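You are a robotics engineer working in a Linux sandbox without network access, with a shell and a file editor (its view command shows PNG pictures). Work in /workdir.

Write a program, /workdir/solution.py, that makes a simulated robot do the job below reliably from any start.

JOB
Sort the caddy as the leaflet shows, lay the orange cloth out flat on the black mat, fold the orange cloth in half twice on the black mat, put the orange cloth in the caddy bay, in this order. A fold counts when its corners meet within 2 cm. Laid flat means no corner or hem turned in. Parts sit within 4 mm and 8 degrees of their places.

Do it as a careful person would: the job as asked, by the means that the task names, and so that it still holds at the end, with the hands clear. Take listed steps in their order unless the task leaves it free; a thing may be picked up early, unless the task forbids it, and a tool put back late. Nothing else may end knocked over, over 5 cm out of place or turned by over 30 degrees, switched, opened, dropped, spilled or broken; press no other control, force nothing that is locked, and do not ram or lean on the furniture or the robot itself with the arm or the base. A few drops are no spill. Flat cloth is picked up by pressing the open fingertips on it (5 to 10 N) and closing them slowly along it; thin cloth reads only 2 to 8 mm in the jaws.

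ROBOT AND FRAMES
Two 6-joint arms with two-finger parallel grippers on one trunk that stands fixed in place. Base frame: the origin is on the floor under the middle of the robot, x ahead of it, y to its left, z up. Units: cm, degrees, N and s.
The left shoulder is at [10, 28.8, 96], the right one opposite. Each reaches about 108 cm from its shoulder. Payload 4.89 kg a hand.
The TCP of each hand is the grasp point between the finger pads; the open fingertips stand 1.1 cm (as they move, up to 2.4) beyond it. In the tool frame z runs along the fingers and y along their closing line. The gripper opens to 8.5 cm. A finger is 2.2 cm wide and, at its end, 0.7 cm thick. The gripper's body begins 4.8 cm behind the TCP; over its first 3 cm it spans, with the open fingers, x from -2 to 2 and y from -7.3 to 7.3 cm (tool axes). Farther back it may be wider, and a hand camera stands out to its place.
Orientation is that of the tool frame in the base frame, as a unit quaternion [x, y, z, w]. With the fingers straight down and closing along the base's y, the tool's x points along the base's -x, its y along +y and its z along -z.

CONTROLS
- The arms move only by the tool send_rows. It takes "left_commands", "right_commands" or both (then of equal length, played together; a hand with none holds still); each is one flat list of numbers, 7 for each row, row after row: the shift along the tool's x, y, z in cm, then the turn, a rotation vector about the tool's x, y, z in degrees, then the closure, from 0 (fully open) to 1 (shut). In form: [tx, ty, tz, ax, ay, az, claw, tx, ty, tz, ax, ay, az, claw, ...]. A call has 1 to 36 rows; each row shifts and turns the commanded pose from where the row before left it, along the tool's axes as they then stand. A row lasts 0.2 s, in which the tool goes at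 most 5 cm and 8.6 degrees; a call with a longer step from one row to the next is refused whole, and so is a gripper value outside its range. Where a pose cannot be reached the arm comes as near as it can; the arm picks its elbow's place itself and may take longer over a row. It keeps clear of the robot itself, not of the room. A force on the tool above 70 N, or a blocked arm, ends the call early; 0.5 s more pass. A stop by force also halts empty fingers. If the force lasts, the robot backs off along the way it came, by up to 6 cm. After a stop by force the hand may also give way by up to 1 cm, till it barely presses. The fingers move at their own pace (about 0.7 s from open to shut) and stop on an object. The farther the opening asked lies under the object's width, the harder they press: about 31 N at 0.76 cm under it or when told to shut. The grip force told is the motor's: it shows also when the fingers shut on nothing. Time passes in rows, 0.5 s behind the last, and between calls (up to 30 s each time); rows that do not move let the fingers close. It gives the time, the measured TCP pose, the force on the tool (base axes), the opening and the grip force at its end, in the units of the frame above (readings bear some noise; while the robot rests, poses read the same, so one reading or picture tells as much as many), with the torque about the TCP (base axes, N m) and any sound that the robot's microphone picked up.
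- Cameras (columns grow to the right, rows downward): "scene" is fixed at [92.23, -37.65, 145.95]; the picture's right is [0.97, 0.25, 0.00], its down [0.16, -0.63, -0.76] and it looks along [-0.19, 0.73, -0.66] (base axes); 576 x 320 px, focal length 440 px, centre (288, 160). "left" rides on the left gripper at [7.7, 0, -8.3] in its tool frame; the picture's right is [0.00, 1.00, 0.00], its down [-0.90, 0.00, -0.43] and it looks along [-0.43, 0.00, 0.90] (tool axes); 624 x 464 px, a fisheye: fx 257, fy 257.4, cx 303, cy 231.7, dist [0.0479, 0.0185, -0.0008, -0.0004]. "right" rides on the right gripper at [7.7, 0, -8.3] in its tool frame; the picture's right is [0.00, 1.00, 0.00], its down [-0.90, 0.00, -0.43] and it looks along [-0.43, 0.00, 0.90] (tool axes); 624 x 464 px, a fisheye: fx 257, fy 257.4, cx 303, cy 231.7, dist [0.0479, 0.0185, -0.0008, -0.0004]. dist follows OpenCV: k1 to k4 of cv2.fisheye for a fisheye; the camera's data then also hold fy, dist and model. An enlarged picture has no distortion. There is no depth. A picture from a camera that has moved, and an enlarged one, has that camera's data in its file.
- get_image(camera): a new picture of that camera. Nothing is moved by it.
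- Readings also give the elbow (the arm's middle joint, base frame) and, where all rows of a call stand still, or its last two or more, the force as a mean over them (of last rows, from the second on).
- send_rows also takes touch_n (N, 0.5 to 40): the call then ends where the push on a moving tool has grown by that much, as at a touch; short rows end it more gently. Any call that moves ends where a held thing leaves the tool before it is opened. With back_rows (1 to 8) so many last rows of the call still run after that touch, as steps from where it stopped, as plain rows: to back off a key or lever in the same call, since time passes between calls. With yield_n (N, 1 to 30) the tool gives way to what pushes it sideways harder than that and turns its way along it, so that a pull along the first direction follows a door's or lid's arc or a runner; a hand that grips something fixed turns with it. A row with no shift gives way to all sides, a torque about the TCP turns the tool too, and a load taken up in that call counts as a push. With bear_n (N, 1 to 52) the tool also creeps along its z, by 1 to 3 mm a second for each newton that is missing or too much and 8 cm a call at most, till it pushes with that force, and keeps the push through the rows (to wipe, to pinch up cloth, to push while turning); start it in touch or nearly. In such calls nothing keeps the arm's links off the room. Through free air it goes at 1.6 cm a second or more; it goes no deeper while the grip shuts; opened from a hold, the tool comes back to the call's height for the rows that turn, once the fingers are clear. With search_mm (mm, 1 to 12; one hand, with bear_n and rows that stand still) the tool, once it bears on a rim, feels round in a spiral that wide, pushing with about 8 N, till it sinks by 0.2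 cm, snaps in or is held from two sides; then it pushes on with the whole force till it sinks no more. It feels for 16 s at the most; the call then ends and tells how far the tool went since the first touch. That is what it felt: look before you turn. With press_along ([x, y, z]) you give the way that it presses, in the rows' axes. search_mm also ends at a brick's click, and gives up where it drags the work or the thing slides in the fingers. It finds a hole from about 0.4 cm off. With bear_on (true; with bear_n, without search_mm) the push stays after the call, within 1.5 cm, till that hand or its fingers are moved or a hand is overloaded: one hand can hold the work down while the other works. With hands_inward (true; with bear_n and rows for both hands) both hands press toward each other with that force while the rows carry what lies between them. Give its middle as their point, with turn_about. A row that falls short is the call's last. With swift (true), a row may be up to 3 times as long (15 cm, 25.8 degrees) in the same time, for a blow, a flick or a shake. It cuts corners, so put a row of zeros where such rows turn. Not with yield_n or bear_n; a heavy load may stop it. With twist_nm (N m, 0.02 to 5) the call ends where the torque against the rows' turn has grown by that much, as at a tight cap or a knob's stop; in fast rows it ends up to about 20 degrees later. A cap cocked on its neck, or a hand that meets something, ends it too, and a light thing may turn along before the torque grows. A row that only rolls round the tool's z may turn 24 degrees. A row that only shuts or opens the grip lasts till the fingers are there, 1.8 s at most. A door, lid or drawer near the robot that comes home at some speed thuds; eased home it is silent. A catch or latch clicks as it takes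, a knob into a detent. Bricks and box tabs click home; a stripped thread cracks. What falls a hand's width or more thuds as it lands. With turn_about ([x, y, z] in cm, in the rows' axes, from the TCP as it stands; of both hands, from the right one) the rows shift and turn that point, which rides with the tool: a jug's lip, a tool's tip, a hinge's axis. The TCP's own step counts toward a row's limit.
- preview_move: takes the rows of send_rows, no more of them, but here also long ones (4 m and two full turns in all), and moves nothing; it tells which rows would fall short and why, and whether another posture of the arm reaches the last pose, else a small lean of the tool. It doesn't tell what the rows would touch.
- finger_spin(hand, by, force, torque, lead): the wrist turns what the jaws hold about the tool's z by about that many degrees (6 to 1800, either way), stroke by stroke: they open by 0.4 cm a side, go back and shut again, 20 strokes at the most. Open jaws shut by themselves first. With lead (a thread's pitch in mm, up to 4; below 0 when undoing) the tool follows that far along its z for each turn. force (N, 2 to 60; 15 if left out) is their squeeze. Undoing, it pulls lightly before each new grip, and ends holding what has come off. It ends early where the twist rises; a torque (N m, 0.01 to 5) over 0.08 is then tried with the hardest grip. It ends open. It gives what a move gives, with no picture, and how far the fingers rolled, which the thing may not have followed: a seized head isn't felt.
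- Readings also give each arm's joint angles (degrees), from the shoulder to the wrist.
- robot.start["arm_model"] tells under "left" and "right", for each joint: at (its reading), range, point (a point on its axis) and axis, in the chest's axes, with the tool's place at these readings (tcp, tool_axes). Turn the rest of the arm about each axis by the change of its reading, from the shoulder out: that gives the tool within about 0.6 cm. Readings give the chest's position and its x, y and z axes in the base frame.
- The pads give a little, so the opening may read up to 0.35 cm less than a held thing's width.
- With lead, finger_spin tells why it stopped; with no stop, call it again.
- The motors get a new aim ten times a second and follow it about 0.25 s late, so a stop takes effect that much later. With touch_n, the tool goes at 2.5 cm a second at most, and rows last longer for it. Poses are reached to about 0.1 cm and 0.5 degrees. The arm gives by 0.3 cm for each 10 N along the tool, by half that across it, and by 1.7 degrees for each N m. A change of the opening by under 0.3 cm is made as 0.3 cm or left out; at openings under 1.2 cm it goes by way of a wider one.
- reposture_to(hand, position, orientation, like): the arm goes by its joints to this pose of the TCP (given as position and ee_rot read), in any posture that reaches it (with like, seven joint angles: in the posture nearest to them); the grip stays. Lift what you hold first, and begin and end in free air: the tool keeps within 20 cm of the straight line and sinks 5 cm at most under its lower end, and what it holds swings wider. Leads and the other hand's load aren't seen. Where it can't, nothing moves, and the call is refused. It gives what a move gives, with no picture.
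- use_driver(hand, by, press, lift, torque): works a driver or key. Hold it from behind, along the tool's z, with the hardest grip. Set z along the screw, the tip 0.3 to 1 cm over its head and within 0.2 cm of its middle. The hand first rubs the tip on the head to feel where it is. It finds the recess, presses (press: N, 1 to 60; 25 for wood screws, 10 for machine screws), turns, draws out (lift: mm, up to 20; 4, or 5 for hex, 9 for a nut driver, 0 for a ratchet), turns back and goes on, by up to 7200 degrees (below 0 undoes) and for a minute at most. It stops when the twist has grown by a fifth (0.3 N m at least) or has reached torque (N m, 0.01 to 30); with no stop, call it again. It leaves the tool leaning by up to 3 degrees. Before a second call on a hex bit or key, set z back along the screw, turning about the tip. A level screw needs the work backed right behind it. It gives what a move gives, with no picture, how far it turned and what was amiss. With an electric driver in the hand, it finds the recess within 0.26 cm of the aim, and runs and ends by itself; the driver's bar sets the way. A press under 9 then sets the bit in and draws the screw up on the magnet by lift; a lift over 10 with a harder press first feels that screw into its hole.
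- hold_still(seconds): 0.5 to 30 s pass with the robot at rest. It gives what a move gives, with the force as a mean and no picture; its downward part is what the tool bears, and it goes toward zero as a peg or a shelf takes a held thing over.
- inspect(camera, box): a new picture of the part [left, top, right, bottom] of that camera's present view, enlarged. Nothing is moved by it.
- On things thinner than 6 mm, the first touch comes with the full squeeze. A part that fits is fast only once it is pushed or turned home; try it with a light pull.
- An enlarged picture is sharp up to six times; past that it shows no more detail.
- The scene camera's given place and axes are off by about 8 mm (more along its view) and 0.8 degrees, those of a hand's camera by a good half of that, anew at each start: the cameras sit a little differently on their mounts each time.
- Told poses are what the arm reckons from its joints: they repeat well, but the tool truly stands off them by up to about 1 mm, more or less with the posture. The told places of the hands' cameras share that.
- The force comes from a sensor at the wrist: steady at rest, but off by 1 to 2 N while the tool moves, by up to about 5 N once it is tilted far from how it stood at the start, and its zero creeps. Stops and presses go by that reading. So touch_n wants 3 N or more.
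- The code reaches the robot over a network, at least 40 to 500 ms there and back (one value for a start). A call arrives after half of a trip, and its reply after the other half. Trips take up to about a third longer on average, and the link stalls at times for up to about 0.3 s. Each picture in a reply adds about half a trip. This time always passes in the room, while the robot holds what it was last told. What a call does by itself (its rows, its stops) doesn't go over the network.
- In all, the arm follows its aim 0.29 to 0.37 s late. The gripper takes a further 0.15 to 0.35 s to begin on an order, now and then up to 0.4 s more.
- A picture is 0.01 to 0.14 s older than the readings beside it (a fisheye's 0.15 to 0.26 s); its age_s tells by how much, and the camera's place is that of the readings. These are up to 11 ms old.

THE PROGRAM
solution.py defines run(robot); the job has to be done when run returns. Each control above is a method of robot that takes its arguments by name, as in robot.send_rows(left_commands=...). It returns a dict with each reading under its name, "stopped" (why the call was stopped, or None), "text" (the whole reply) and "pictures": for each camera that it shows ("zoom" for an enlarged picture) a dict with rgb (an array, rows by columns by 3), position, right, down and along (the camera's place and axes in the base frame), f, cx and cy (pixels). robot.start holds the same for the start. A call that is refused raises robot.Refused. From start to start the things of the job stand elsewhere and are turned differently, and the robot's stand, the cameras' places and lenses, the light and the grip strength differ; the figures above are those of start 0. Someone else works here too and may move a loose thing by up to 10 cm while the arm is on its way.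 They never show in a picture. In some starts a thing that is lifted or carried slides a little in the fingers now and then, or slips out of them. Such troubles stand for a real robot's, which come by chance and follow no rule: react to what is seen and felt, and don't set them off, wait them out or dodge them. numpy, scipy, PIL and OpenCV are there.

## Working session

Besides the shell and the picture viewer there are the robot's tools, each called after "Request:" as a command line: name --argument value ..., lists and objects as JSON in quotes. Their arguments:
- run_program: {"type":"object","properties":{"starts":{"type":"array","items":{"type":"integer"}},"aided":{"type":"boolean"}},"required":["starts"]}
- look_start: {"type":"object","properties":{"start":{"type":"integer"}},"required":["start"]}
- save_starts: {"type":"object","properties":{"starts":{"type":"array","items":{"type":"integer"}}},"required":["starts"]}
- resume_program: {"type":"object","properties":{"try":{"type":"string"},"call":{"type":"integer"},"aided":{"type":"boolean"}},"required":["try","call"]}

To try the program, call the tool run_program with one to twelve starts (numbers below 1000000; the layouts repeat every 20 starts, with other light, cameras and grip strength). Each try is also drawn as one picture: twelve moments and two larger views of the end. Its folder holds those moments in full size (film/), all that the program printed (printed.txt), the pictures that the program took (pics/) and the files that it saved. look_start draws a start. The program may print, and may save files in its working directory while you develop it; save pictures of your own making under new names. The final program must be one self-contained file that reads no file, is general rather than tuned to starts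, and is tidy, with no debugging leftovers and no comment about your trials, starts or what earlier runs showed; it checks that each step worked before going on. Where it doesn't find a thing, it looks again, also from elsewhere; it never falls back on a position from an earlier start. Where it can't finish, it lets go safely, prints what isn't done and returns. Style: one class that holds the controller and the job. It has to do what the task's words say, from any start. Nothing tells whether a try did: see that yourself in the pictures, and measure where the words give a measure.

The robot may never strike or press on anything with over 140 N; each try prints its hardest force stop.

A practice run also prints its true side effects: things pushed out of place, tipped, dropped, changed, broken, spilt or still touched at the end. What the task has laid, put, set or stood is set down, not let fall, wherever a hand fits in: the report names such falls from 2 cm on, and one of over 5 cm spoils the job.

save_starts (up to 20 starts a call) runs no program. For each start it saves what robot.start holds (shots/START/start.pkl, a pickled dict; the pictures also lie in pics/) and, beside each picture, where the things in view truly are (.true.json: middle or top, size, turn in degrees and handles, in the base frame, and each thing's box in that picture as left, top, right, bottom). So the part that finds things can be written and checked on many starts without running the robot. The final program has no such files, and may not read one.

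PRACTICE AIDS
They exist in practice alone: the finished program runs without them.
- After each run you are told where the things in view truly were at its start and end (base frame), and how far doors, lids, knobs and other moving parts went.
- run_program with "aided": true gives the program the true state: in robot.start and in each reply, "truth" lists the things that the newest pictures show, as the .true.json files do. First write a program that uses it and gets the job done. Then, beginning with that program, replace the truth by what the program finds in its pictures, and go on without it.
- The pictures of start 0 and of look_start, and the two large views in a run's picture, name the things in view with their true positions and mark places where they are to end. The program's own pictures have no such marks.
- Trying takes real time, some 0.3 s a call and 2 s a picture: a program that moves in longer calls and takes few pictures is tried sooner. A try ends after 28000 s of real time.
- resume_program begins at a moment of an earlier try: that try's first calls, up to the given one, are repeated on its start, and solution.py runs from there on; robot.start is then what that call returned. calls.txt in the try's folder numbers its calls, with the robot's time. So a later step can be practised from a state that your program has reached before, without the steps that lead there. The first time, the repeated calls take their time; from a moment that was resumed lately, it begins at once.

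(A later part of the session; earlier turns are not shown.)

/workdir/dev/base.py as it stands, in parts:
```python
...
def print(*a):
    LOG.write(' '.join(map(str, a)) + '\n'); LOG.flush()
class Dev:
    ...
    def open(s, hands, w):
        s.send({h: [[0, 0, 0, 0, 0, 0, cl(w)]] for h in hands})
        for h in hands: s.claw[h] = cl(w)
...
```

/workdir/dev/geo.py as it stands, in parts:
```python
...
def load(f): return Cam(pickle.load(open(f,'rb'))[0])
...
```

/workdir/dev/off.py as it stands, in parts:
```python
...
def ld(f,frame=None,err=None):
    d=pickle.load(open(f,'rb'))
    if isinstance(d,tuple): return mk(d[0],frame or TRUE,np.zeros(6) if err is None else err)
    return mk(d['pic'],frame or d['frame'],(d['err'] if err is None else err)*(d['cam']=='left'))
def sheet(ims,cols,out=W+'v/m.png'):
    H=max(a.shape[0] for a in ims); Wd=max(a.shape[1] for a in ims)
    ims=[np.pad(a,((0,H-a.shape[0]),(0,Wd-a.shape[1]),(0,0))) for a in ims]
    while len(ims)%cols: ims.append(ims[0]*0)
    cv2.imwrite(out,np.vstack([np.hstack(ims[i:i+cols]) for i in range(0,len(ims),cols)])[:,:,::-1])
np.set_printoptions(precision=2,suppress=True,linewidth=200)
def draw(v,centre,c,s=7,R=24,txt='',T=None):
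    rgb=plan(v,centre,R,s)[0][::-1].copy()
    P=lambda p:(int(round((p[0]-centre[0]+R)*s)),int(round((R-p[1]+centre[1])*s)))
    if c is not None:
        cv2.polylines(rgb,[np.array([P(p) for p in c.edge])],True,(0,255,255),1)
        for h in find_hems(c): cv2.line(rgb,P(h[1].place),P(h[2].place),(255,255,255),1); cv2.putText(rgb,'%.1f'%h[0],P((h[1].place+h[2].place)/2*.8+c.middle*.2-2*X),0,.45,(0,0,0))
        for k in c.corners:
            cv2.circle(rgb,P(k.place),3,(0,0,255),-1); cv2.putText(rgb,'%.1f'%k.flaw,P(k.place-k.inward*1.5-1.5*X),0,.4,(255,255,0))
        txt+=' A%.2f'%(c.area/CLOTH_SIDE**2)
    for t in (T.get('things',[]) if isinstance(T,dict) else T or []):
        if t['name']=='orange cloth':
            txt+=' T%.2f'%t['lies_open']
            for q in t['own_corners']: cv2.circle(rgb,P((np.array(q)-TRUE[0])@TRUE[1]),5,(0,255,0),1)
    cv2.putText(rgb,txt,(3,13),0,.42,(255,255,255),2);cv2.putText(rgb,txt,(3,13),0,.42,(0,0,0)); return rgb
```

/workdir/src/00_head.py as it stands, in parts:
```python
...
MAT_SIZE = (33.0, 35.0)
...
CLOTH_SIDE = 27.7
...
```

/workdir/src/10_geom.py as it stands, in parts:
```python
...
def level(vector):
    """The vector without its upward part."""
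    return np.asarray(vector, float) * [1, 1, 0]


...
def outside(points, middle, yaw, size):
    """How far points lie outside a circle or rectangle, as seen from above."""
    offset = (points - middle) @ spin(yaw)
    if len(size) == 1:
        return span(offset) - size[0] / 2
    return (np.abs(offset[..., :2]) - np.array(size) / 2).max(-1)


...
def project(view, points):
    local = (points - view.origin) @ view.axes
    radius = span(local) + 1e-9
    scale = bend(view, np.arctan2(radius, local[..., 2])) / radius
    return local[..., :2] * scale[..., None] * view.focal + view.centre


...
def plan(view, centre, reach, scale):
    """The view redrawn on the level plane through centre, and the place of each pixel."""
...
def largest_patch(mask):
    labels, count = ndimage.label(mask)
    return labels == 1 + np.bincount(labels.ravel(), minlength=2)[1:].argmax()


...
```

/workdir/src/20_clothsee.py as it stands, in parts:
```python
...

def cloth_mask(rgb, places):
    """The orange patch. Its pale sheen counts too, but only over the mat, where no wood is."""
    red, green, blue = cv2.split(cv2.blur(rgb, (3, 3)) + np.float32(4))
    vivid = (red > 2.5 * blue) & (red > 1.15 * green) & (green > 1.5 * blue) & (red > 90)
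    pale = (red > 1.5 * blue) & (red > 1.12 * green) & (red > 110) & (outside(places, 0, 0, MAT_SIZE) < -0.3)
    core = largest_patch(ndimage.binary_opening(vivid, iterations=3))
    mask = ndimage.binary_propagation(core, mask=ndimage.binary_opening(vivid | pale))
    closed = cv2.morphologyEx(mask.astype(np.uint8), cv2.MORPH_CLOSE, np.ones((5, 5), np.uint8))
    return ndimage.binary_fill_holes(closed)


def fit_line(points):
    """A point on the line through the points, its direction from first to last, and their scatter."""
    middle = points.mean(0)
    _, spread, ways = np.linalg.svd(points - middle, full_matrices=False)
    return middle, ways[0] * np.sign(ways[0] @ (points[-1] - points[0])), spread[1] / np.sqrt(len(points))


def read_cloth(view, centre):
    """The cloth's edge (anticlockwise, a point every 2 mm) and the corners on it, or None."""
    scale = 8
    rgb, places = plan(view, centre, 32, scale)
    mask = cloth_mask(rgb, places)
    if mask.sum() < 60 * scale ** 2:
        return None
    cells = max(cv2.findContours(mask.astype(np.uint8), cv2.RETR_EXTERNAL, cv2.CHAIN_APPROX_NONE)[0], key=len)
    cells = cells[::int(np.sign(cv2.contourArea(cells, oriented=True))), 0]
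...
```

View /workdir/v/m.png

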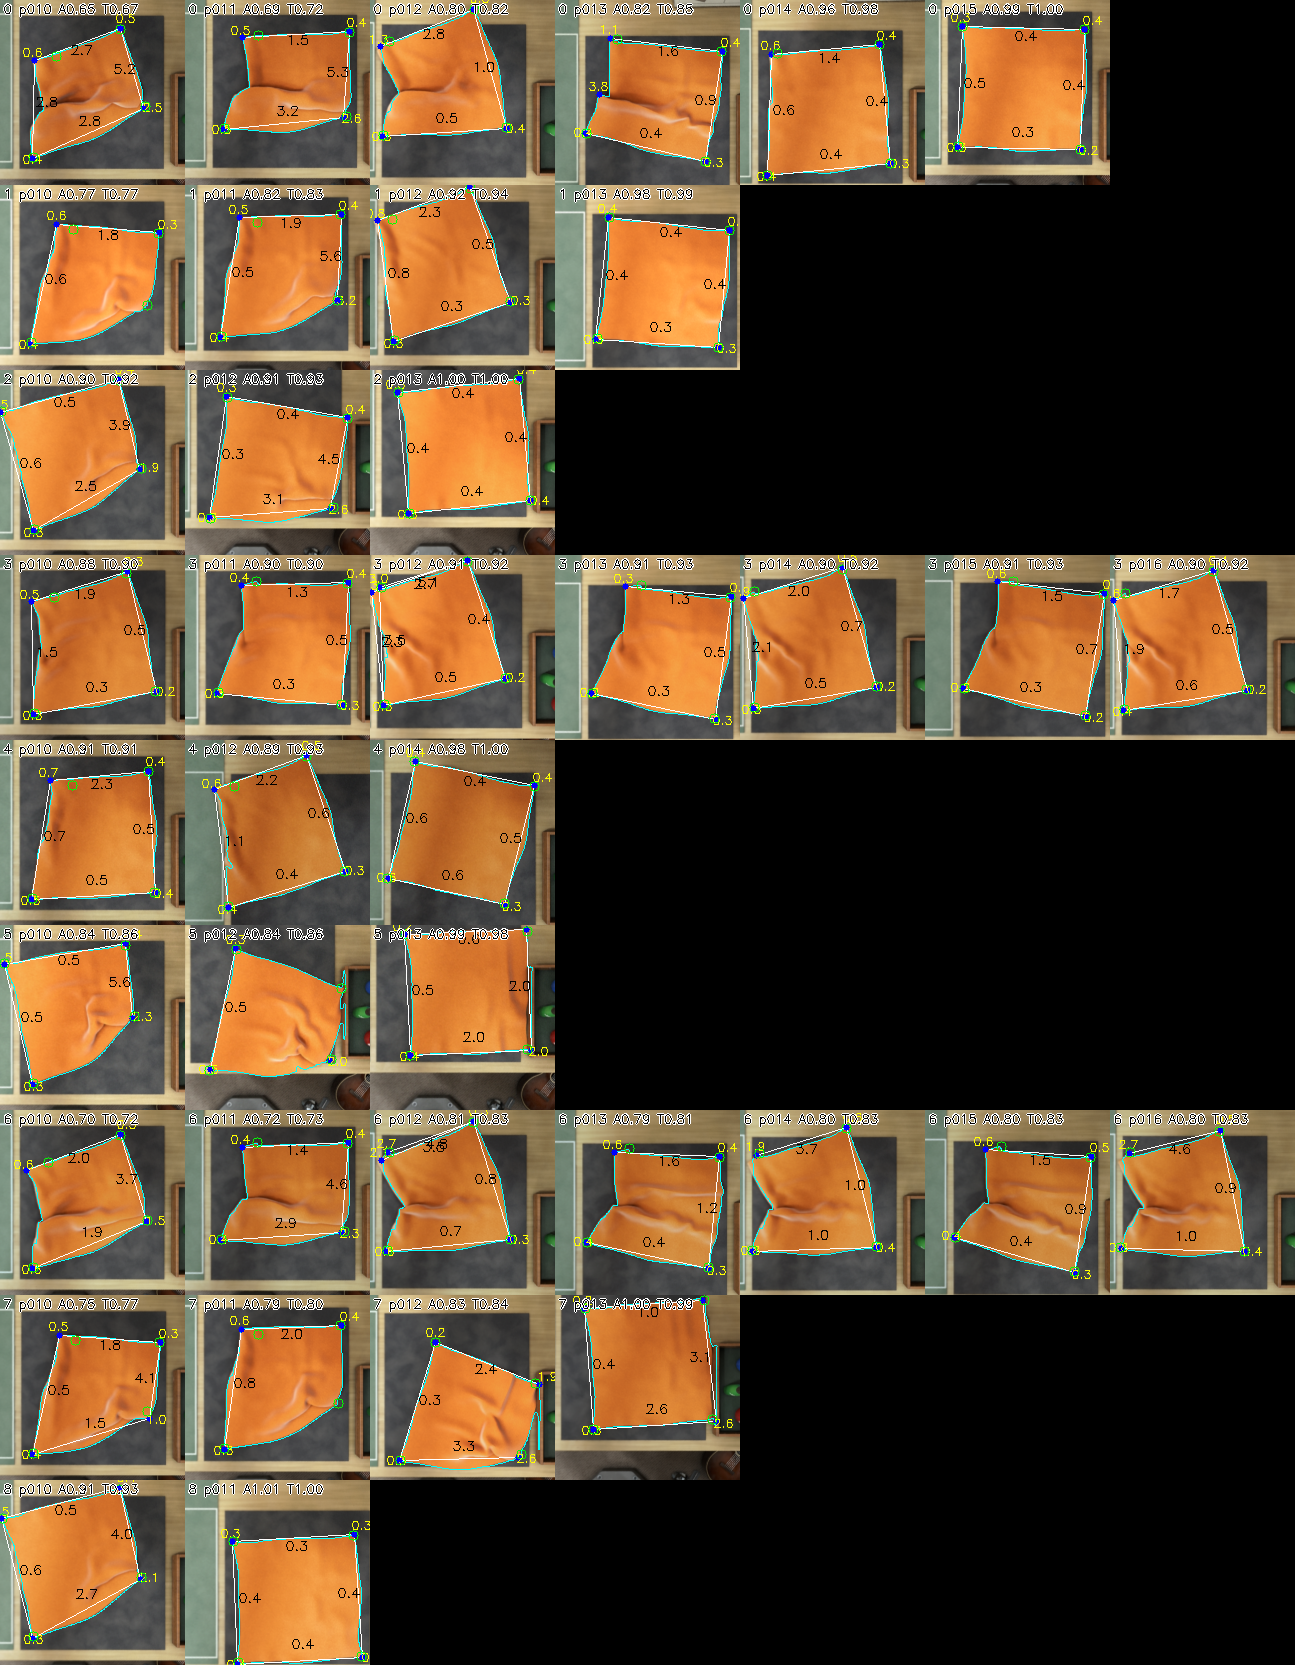

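```bash
cd /workdir; cat > /tmp/t10.py <<'EOF'
exec(open('/workdir/dev/off.py').read())
import matplotlib; matplotlib.use('Agg')
EOF
python3 /tmp/t10.py 2>&1 | tail -1
cat > /tmp/t10.py <<'EOF'
exec(open('/workdir/dev/off.py').read())
def L(f):
    D=pickle.load(open(f,'rb')); v=ld(f); g=D.get('gains',np.ones(3)); return v._replace(rgb=np.clip(v.rgb*g,0,255).astype(np.uint8)),D
def st(rgb,m):
    r,g,b=(cv2.blur(rgb,(3,3))[m]+4.).T
    return 'R%s g/r%s b/r%s'%tuple(np.percentile(x,[1,50,99]).round(2).tolist() for x in (r,g/r,b/r))
for d in sorted(glob.glob('/workdir/runs/027_*')):
    v,D=L(d+'/p009.pkl'); rgb,pl=plan(v,np.array([26,10,.15]),20,8)
    box=lambda x0,x1,y0,y1:(pl[...,0]>x0)&(pl[...,0]<x1)&(pl[...,1]>y0)&(pl[...,1]<y1)
    print(d[-7:],'cloth',st(rgb,box(24,34,10,19)),'| table',st(rgb,box(39,42,8,20)),'| caddy',st(rgb,box(20,36,2.3,3.6)))
EOF
python3 /tmp/t10.py
```

```text
ModuleNotFoundError: No module named 'matplotlib'
_start0 cloth R[55.0, 210.0, 249.0] g/r[0.4, 0.55, 0.78] b/r[0.15, 0.28, 0.65] | table R[167.0, 179.0, 192.0] g/r[0.84, 0.85, 0.86] b/r[0.56, 0.59, 0.62] | caddy R[24.69, 107.0, 185.0] g/r[0.59, 0.75, 1.19] b/r[0.32, 0.57, 1.05]
_start1 cloth R[59.0, 214.0, 249.92] g/r[0.4, 0.55, 0.76] b/r[0.15, 0.28, 0.63] | table R[170.0, 180.0, 190.0] g/r[0.84, 0.84, 0.85] b/r[0.56, 0.59, 0.61] | caddy R[26.69, 108.0, 183.31] g/r[0.61, 0.75, 1.16] b/r[0.35, 0.57, 1.04]
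start10 cloth R[53.0, 191.0, 225.0] g/r[0.4, 0.55, 0.78] b/r[0.13, 0.27, 0.65] | table R[149.0, 161.0, 171.0] g/r[0.84, 0.85, 0.86] b/r[0.56, 0.59, 0.62] | caddy R[23.0, 96.5, 168.0] g/r[0.6, 0.76, 1.19] b/r[0.31, 0.57, 1.05]
start11 cloth R[62.0, 231.0, 259.0] g/r[0.41, 0.56, 0.81] b/r[0.15, 0.28, 0.68] | table R[184.84, 200.0, 212.0] g/r[0.84, 0.85, 0.86] b/r[0.57, 0.59, 0.63] | caddy R[27.69, 115.0, 205.0] g/r[0.6, 0.76, 1.18] b/r[0.31, 0.58, 1.05]
_start2 cloth R[57.0, 204.0, 241.0] g/r[0.4, 0.54, 0.76] b/r[0.15, 0.27, 0.63] | table R[157.0, 167.0, 177.0] g/r[0.84, 0.85, 0.86] b/r[0.56, 0.58, 0.61] | caddy R[23.0, 101.0, 174.31] g/r[0.61, 0.74, 1.16] b/r[0.34, 0.55, 1.04]
_start3 cloth R[50.08, 175.0, 208.0] g/r[0.39, 0.53, 0.75] b/r[0.13, 0.26, 0.62] | table R[135.0, 146.0, 156.0] g/r[0.83, 0.85, 0.86] b/r[0.55, 0.58, 0.61] | caddy R[21.0, 90.0, 152.0] g/r[0.59, 0.73, 1.14] b/r[0.3, 0.54, 0.98]
_start4 cloth R[45.0, 169.0, 198.0] g/r[0.38, 0.55, 0.78] b/r[0.13, 0.27, 0.64] | table R[139.0, 147.0, 156.0] g/r[0.83, 0.85, 0.86] b/r[0.55, 0.58, 0.62] | caddy R[16.0, 91.0, 146.31] g/r[0.62, 0.75, 1.2] b/r[0.34, 0.56, 1.05]
_start5 cloth R[52.08, 192.0, 225.0] g/r[0.41, 0.55, 0.78] b/r[0.14, 0.27, 0.64] | table R[149.0, 161.0, 172.0] g/r[0.84, 0.85, 0.86] b/r[0.56, 0.59, 0.61] | caddy R[24.0, 96.0, 168.0] g/r[0.6, 0.75, 1.18] b/r[0.31, 0.56, 1.02]
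_start6 cloth R[53.0, 184.0, 214.0] g/r[0.39, 0.56, 0.81] b/r[0.12, 0.27, 0.68] | table R[151.0, 160.0, 168.0] g/r[0.85, 0.86, 0.87] b/r[0.57, 0.59, 0.62] | caddy R[23.0, 98.0, 162.31] g/r[0.6, 0.76, 1.17] b/r[0.31, 0.57, 1.02]
_start7 cloth R[54.0, 198.0, 233.0] g/r[0.42, 0.53, 0.74] b/r[0.14, 0.27, 0.62] | table R[153.0, 163.0, 172.0] g/r[0.84, 0.85, 0.86] b/r[0.56, 0.59, 0.61] | caddy R[22.0, 97.0, 170.0] g/r[0.61, 0.74, 1.17] b/r[0.32, 0.56, 1.04]
_start8 cloth R[54.16, 185.0, 213.0] g/r[0.41, 0.54, 0.76] b/r[0.13, 0.27, 0.63] | table R[146.0, 155.0, 164.0] g/r[0.83, 0.84, 0.85] b/r[0.55, 0.58, 0.61] | caddy R[22.0, 95.0, 157.62] g/r[0.61, 0.74, 1.16] b/r[0.33, 0.54, 1.0]
_start9 cloth R[45.0, 166.0, 203.0] g/r[0.39, 0.52, 0.74] b/r[0.13, 0.26, 0.62] | table R[126.0, 135.0, 143.0] g/r[0.83, 0.84, 0.86] b/r[0.55, 0.57, 0.6] | caddy R[21.0, 79.0, 138.0] g/r[0.59, 0.73, 1.16] b/r[0.3, 0.55, 1.05]
```

```bash
cd /workdir; cp -r src dev/src_027; python3 - <<'EOF'
import re
p='/workdir/src/20_clothsee.py'; s=open(p).read()
a=s.index('def cloth_mask'); b=s.index('def fit_line')
s=s[:a]+'''def cloth_mask(rgb, plain):
    """The orange patch. Its sheen and shade count too where the ground is plain, with no brown on it."""
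    red, green, blue = cv2.split(cv2.blur(rgb, (3, 3)) + np.float32(4))
    orange = (red - green > green - blue) & (red > 1.13 * green) & (green > 1.08 * blue)
    vivid = orange & (red > 2.7 * blue) & (green > 1.5 * blue) & (red > 90)
    core = largest_patch(ndimage.binary_opening(vivid, iterations=3))
    bright = np.median(red[core]) if core.any() else np.inf
    vivid &= red > 0.75 * bright
    mask = ndimage.binary_opening(vivid | (orange & plain & (red > 0.55 * bright)))
    mask = ndimage.binary_propagation(core & mask, mask=mask)
    closed = cv2.morphologyEx(mask.astype(np.uint8), cv2.MORPH_CLOSE, np.ones((5, 5), np.uint8))
    return ndimage.binary_fill_holes(closed)


'''+s[b:]
s=s.replace("def read_cloth(view, centre):","def read_cloth(view, centre, is_plain):").replace("cloth_mask(rgb, places)","cloth_mask(rgb, is_plain(places))")
open(p,'w').write(s)
p='/workdir/dev/off.py'; s=open(p).read()
s=s.replace("def draw(","_rc=read_cloth\ndef read_cloth(v,c): return _rc(v,c,lambda p:(p[...,1]>-20)&(outside(p,np.array([34,-6,0]),0,(32,20))>1))\ndef draw(")
open(p,'w').write(s)
EOF
cat > /tmp/t9.py <<'EOF'
exec(open('/workdir/dev/off.py').read())
ims=[]
for f in '028_start5/p012 028_start7/p012 028_start7/p013 028_start3/p012 028_start6/p012 028_start4/p012 027_start0/p009 027_start4/p009 027_start11/p009 027_start2/p011 027_start1/p015 027_start3/p012'.split():
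    f='/workdir/runs/%s.pkl'%f
    D=pickle.load(open(f,'rb')); v=ld(f); v=v._replace(rgb=np.clip(v.rgb*D['gains'],0,255).astype(np.uint8)); ce=level(v.origin)+.15*Z
    c=read_cloth(v,ce); ce=level(c.middle)+.15*Z
    ims.append(draw(v,ce,c,8,R=20,txt=f[14:-4],T=D['truth']))
sheet(ims,4)
EOF
python3 /tmp/t9.py
```

```text
(no output)
```

View /workdir/v/m.png

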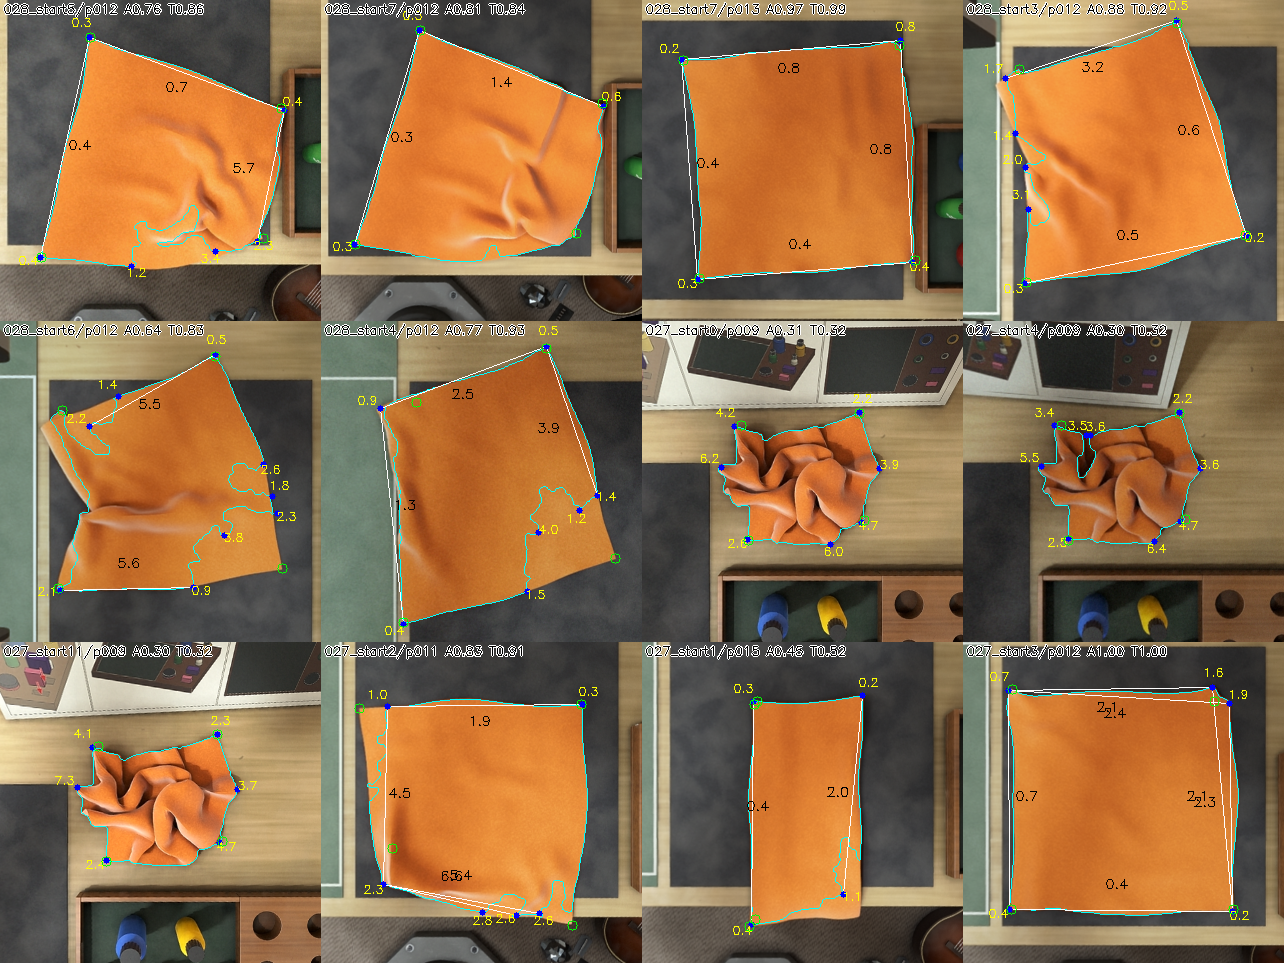

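```bash
cd /workdir; python3 - <<'EOF'
p='/workdir/src/20_clothsee.py'; s=open(p).read()
s=s.replace("(red - green > green - blue) & (red > 1.13 * green) & (green > 1.08 * blue)","(red - green > 0.72 * (green - blue)) & (red > 1.2 * green) & (green > 1.08 * blue)")
s=s.replace("(red > 2.7 * blue)","(red > 2.5 * blue)")
open(p,'w').write(s)
p='/workdir/dev/off.py'; s=open(p).read()
s=s.replace("(p[...,1]>-20)&","")
open(p,'w').write(s)
EOF
python3 /tmp/t9.py
cat > /tmp/t11.py <<'EOF'
exec(open('/workdir/dev/off.py').read())
import re
for f in sorted(glob.glob('/workdir/runs/02[678]_*/p*.pkl')):
    if int(f[-7:-4])<9: continue
    D=pickle.load(open(f,'rb'))
    if D['cam']!='left' or not D['truth']: continue
    v=ld(f); v=v._replace(rgb=np.clip(v.rgb*D['gains'],0,255).astype(np.uint8)); ce=level(v.origin)+.15*Z
    T=D['truth']; T=[t for t in (T.get('things',[]) if isinstance(T,dict) else T) if t['name']=='orange cloth']
    c=read_cloth(v,ce)
    if not T or c is None: continue
    a=c.area/CLOTH_SIDE**2
    if abs(a-T[0]['lies_open']+.015)>.035: print(f[14:],round(a,2),T[0]['lies_open'])
print('done')
EOF
python3 /tmp/t11.py
```

```text
026_start10/p010.pkl 0.61 0.68
026_start7/p009.pkl 0.35 0.32
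026_start9/p009.pkl 0.35 0.32
027_start10/p015.pkl 0.45 0.51
027_start7/p009.pkl 0.35 0.32
027_start9/p009.pkl 0.35 0.32
done
```

View /workdir/v/m.png

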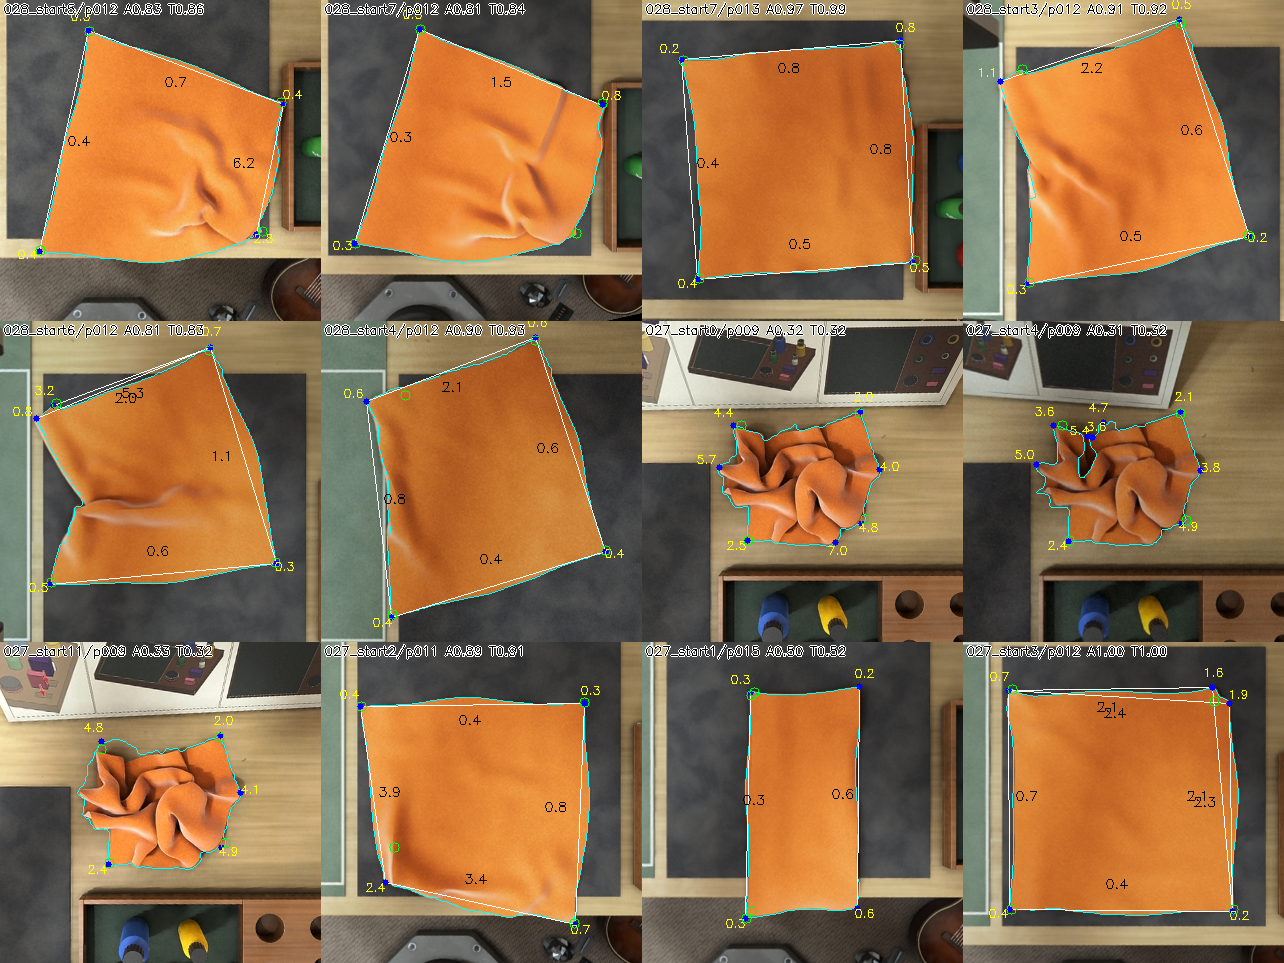

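```bash
cd /workdir; cat > /tmp/t9.py <<'EOF'
exec(open('/workdir/dev/off.py').read())
ims=[]
for f in sys.argv[1:]:
    f='/workdir/runs/%s.pkl'%f
    D=pickle.load(open(f,'rb')); v=ld(f); v=v._replace(rgb=np.clip(v.rgb*D['gains'],0,255).astype(np.uint8)); ce=level(v.origin)+.15*Z
    c=read_cloth(v,ce); ce=level(c.middle)+.15*Z
    ims.append(draw(v,ce,c,8,R=20,txt=f[14:-4],T=D['truth']))
sheet(ims,4)
EOF
python3 /tmp/t9.py 026_start10/p010 027_start10/p015 027_start7/p009 027_start9/p009
cat > /tmp/t10.py <<'EOF'
exec(open('/workdir/dev/off.py').read())
def L(f):
    D=pickle.load(open(f,'rb')); v=ld(f); g=D.get('gains',np.ones(3)); return v._replace(rgb=np.clip(v.rgb*g,0,255).astype(np.uint8)),D
for f,x,ys in (('027_start10/p015',None,np.arange(-24,-10,1.5)),('027_start7/p009',27,np.arange(19,25.5,.6))):
    v,D=L('/workdir/runs/%s.pkl'%f)
    if x is None: x=read_cloth(v,level(v.origin)).middle[0]
    p=project(v,np.array([[x,y,.1] for y in ys])).astype(int); c=cv2.blur(v.rgb,(5,5))[p[:,1],p[:,0]]+4.
    print(np.c_[ys,c[:,0],c[:,1]/c[:,0],c[:,2]/c[:,0],(c[:,0]-c[:,1])/(c[:,1]-c[:,2])])
EOF
python3 /tmp/t10.py
```

```text
[[-24.    89.     0.88   0.76   1.1 ]
 [-22.5   97.     0.87   0.77   1.44]
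 [-21.   245.     0.81   0.56   0.75]
 [-19.5  244.     0.71   0.34   0.76]
 [-18.   245.     0.69   0.31   0.82]
 [-16.5  245.     0.67   0.29   0.87]
 [-15.   245.     0.67   0.29   0.88]
 [-13.5  245.     0.65   0.28   0.95]
 [-12.   245.     0.65   0.27   0.93]
 [-10.5  246.     0.64   0.27   0.96]]
[[ 19.   228.     0.55   0.25   1.48]
 [ 19.6  156.     0.51   0.25   1.85]
 [ 20.2  197.     0.5    0.22   1.75]
 [ 20.8  212.     0.52   0.23   1.65]
 [ 21.4  160.     0.64   0.39   1.45]
 [ 22.   131.     0.82   0.57   0.75]
 [ 22.6  137.     0.82   0.58   0.76]
 [ 23.2  137.     0.82   0.58   0.71]
 [ 23.8  120.     0.83   0.59   0.69]
 [ 24.4  159.     0.96   0.86   0.38]
 [ 25.   175.     0.97   0.87   0.38]]
```

View /workdir/v/m.png

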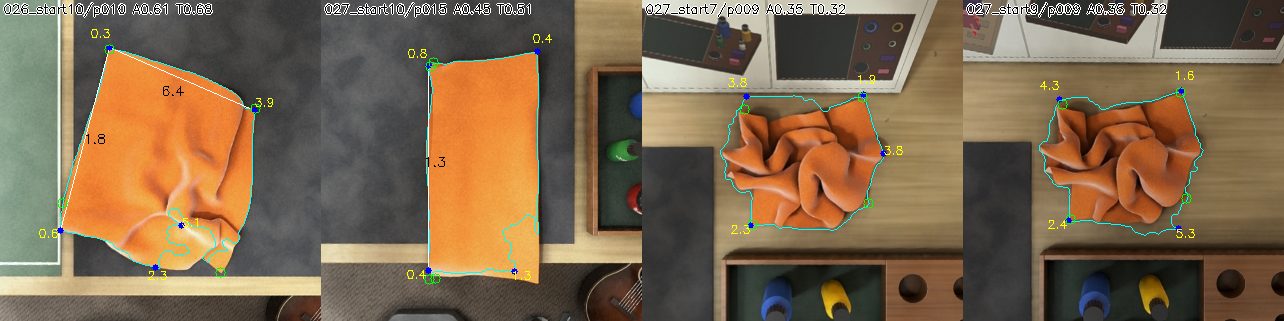

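```bash
cd /workdir; python3 - <<'EOF'
p='/workdir/src/20_clothsee.py'; s=open(p).read()
a=s.index('def cloth_mask'); b=s.index('def fit_line')
s=s[:a]+'''def cloth_mask(rgb, on_mat, on_caddy):
    """The orange patch. Its sheen and shade count too, the more freely the less wood is about."""
    red, green, blue = cv2.split(cv2.blur(rgb, (3, 3)) + np.float32(4))
    vivid = (red > 2.5 * blue) & (red > 1.15 * green) & (green > 1.5 * blue) & (red > 90)
    core = largest_patch(ndimage.binary_opening(vivid, iterations=3))
    light = red / np.median(red[core]) if core.any() else 0 * red
    tint = np.where(on_mat, 1.1, np.where(light > 0.97, 1.21, 1.32))
    pale = (red > 1.5 * blue) & (red > tint * green) & (light > 0.55) & ~on_caddy
    mask = ndimage.binary_opening(vivid & (light > 0.75) | pale)
    mask = ndimage.binary_propagation(core & mask, mask=mask)
    closed = cv2.morphologyEx(mask.astype(np.uint8), cv2.MORPH_CLOSE, np.ones((5, 5), np.uint8))
    return ndimage.binary_fill_holes(closed)


'''+s[b:]
s=s.replace("def read_cloth(view, centre, is_plain):","def read_cloth(view, centre, on_caddy):").replace("cloth_mask(rgb, is_plain(places))","cloth_mask(rgb, outside(places, 0, 0, MAT_SIZE) < -0.3, on_caddy(places))")
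open(p,'w').write(s)
p='/workdir/dev/off.py'; s=open(p).read()
s=s.replace("(32,20))>1))","(32,20))<1))")
open(p,'w').write(s)
EOF
python3 /tmp/t11.py; python3 /tmp/t9.py 026_start10/p010 027_start10/p015 027_start7/p009 027_start9/p009 027_start11/p009 028_start5/p012 028_start3/p012 027_start2/p011
```

```text
done
```

View /workdir/v/m.png

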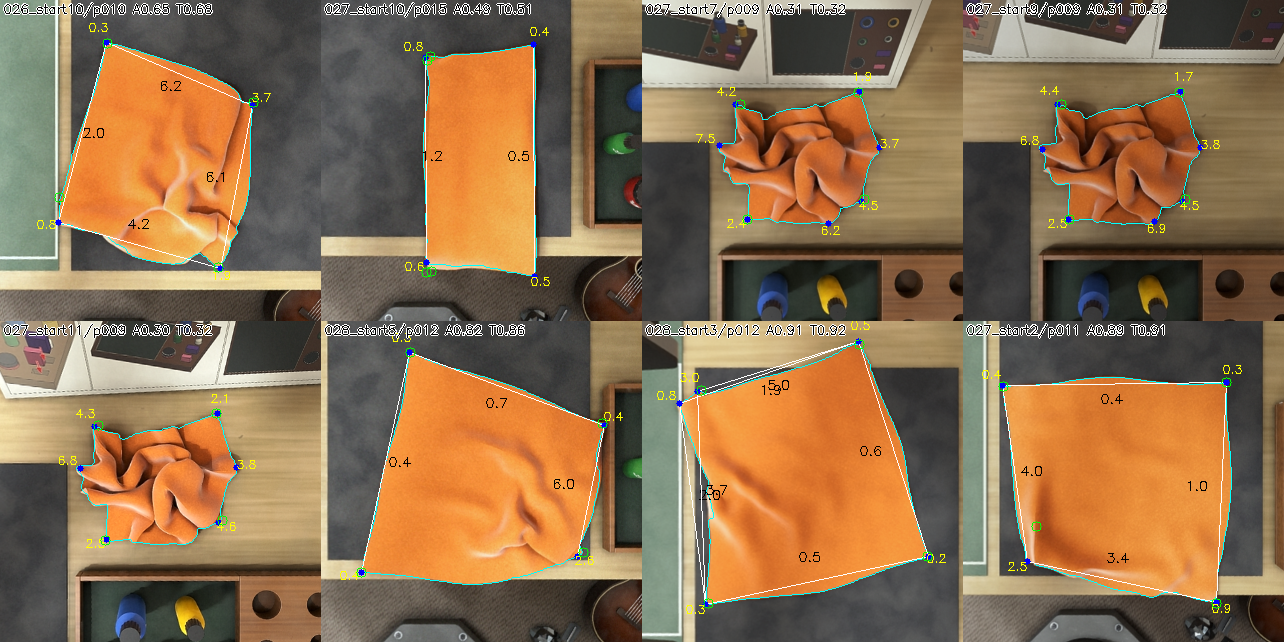

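```bash
cd /workdir; tail -32 runs/019_start1/solution.py | cut -c1-230; cat > /tmp/t10.py <<'EOF'
exec(open('/workdir/dev/off.py').read())
ims=[]
for d in (1,3,6,8,9,10):
    f=sorted(glob.glob('/workdir/runs/027_start%d/p*.pkl'%d))[-1]
    D=pickle.load(open(f,'rb')); v=ld(f); v=v._replace(rgb=np.clip(v.rgb*D['gains'],0,255).astype(np.uint8)); ce=level(v.origin)+.15*Z
    c=read_cloth(v,ce); ce=level(c.middle)+.15*Z
    ims.append(draw(v,ce,c,13,R=9,txt='%d cr %.1f'%(d,c.crease),T=D['truth']))
sheet(ims,6)
EOF
python3 /tmp/t10.py
```

```text
    u=(c[1]+c[2])@U/2+off; far=(c[0]+c[3])/2
    tip=edge_grip(d,u)
    depth=2.4-0.55; uf=far@U+off; vf=far@V-depth; v0=tip@V
    way=[]
    for f,h,pt in ((.08,4,35),(.25,8,60),(.5,9.5,85)):
        way.append(tips(uv(u+(uf-u)*f,v0+(vf-v0)*f,74.3+h),pt))
    d.go(left=way,step=1.5)
    d.zoom(half=90)
    way=[]
    for f,h,pt in ((.75,7,110),(.92,3.8,125),(1,1.6,135)):
        way.append(tips(uv(u+(uf-u)*f,v0+(vf-v0)*f,74.3+h),pt))
    d.go(left=way,step=1.5)
    d.zoom(half=80)
    R=d.pose('left')[1]
    d.go(left=[(d.pose('left')[0]+.3*Z,R,cl(2))]); d.open(['left'],2)
    d.go(left=[(d.pose('left')[0]-5*R[:,2]+V,R),(d.pose('left')[0]-5*R[:,2]+8*Z,R)],step=1.5)
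    c=d.zoom(half=80)
    d.top()
    m=c.mean(0); p=m+6.6*U-6.6*V
    shove(d,p,U,uv(18,EDGE-2.6+6.6,0),U)
    tip=edge_grip(d,18)
    way=[tips(uv(18,v,z),pt) for v,z,pt in ((58.5,78,30),(62,84,55),(68,90,80),(72,91,90))]
    d.go(left=way,step=1.5)
    d.zoom(uv(18,72,82),80)
    way=[tips(uv(18,v,z),pt) for v,z,pt in ((88,91,90),(87,87,90),(84,83,85),(80,79,75),(77,76.3,65))]
    d.go(left=way,step=1.5)
    d.zoom(half=80)
    R=d.pose('left')[1]
    d.go(left=[(d.pose('left')[0]+.3*Z,R,cl(3))]); d.open(['left'],3)
    d.go(left=[(d.pose('left')[0]-5*R[:,2],R),(d.pose('left')[0]-5*R[:,2]+8*Z,R)],step=1.5)
    c=d.zoom(half=80)
    d.top()
```

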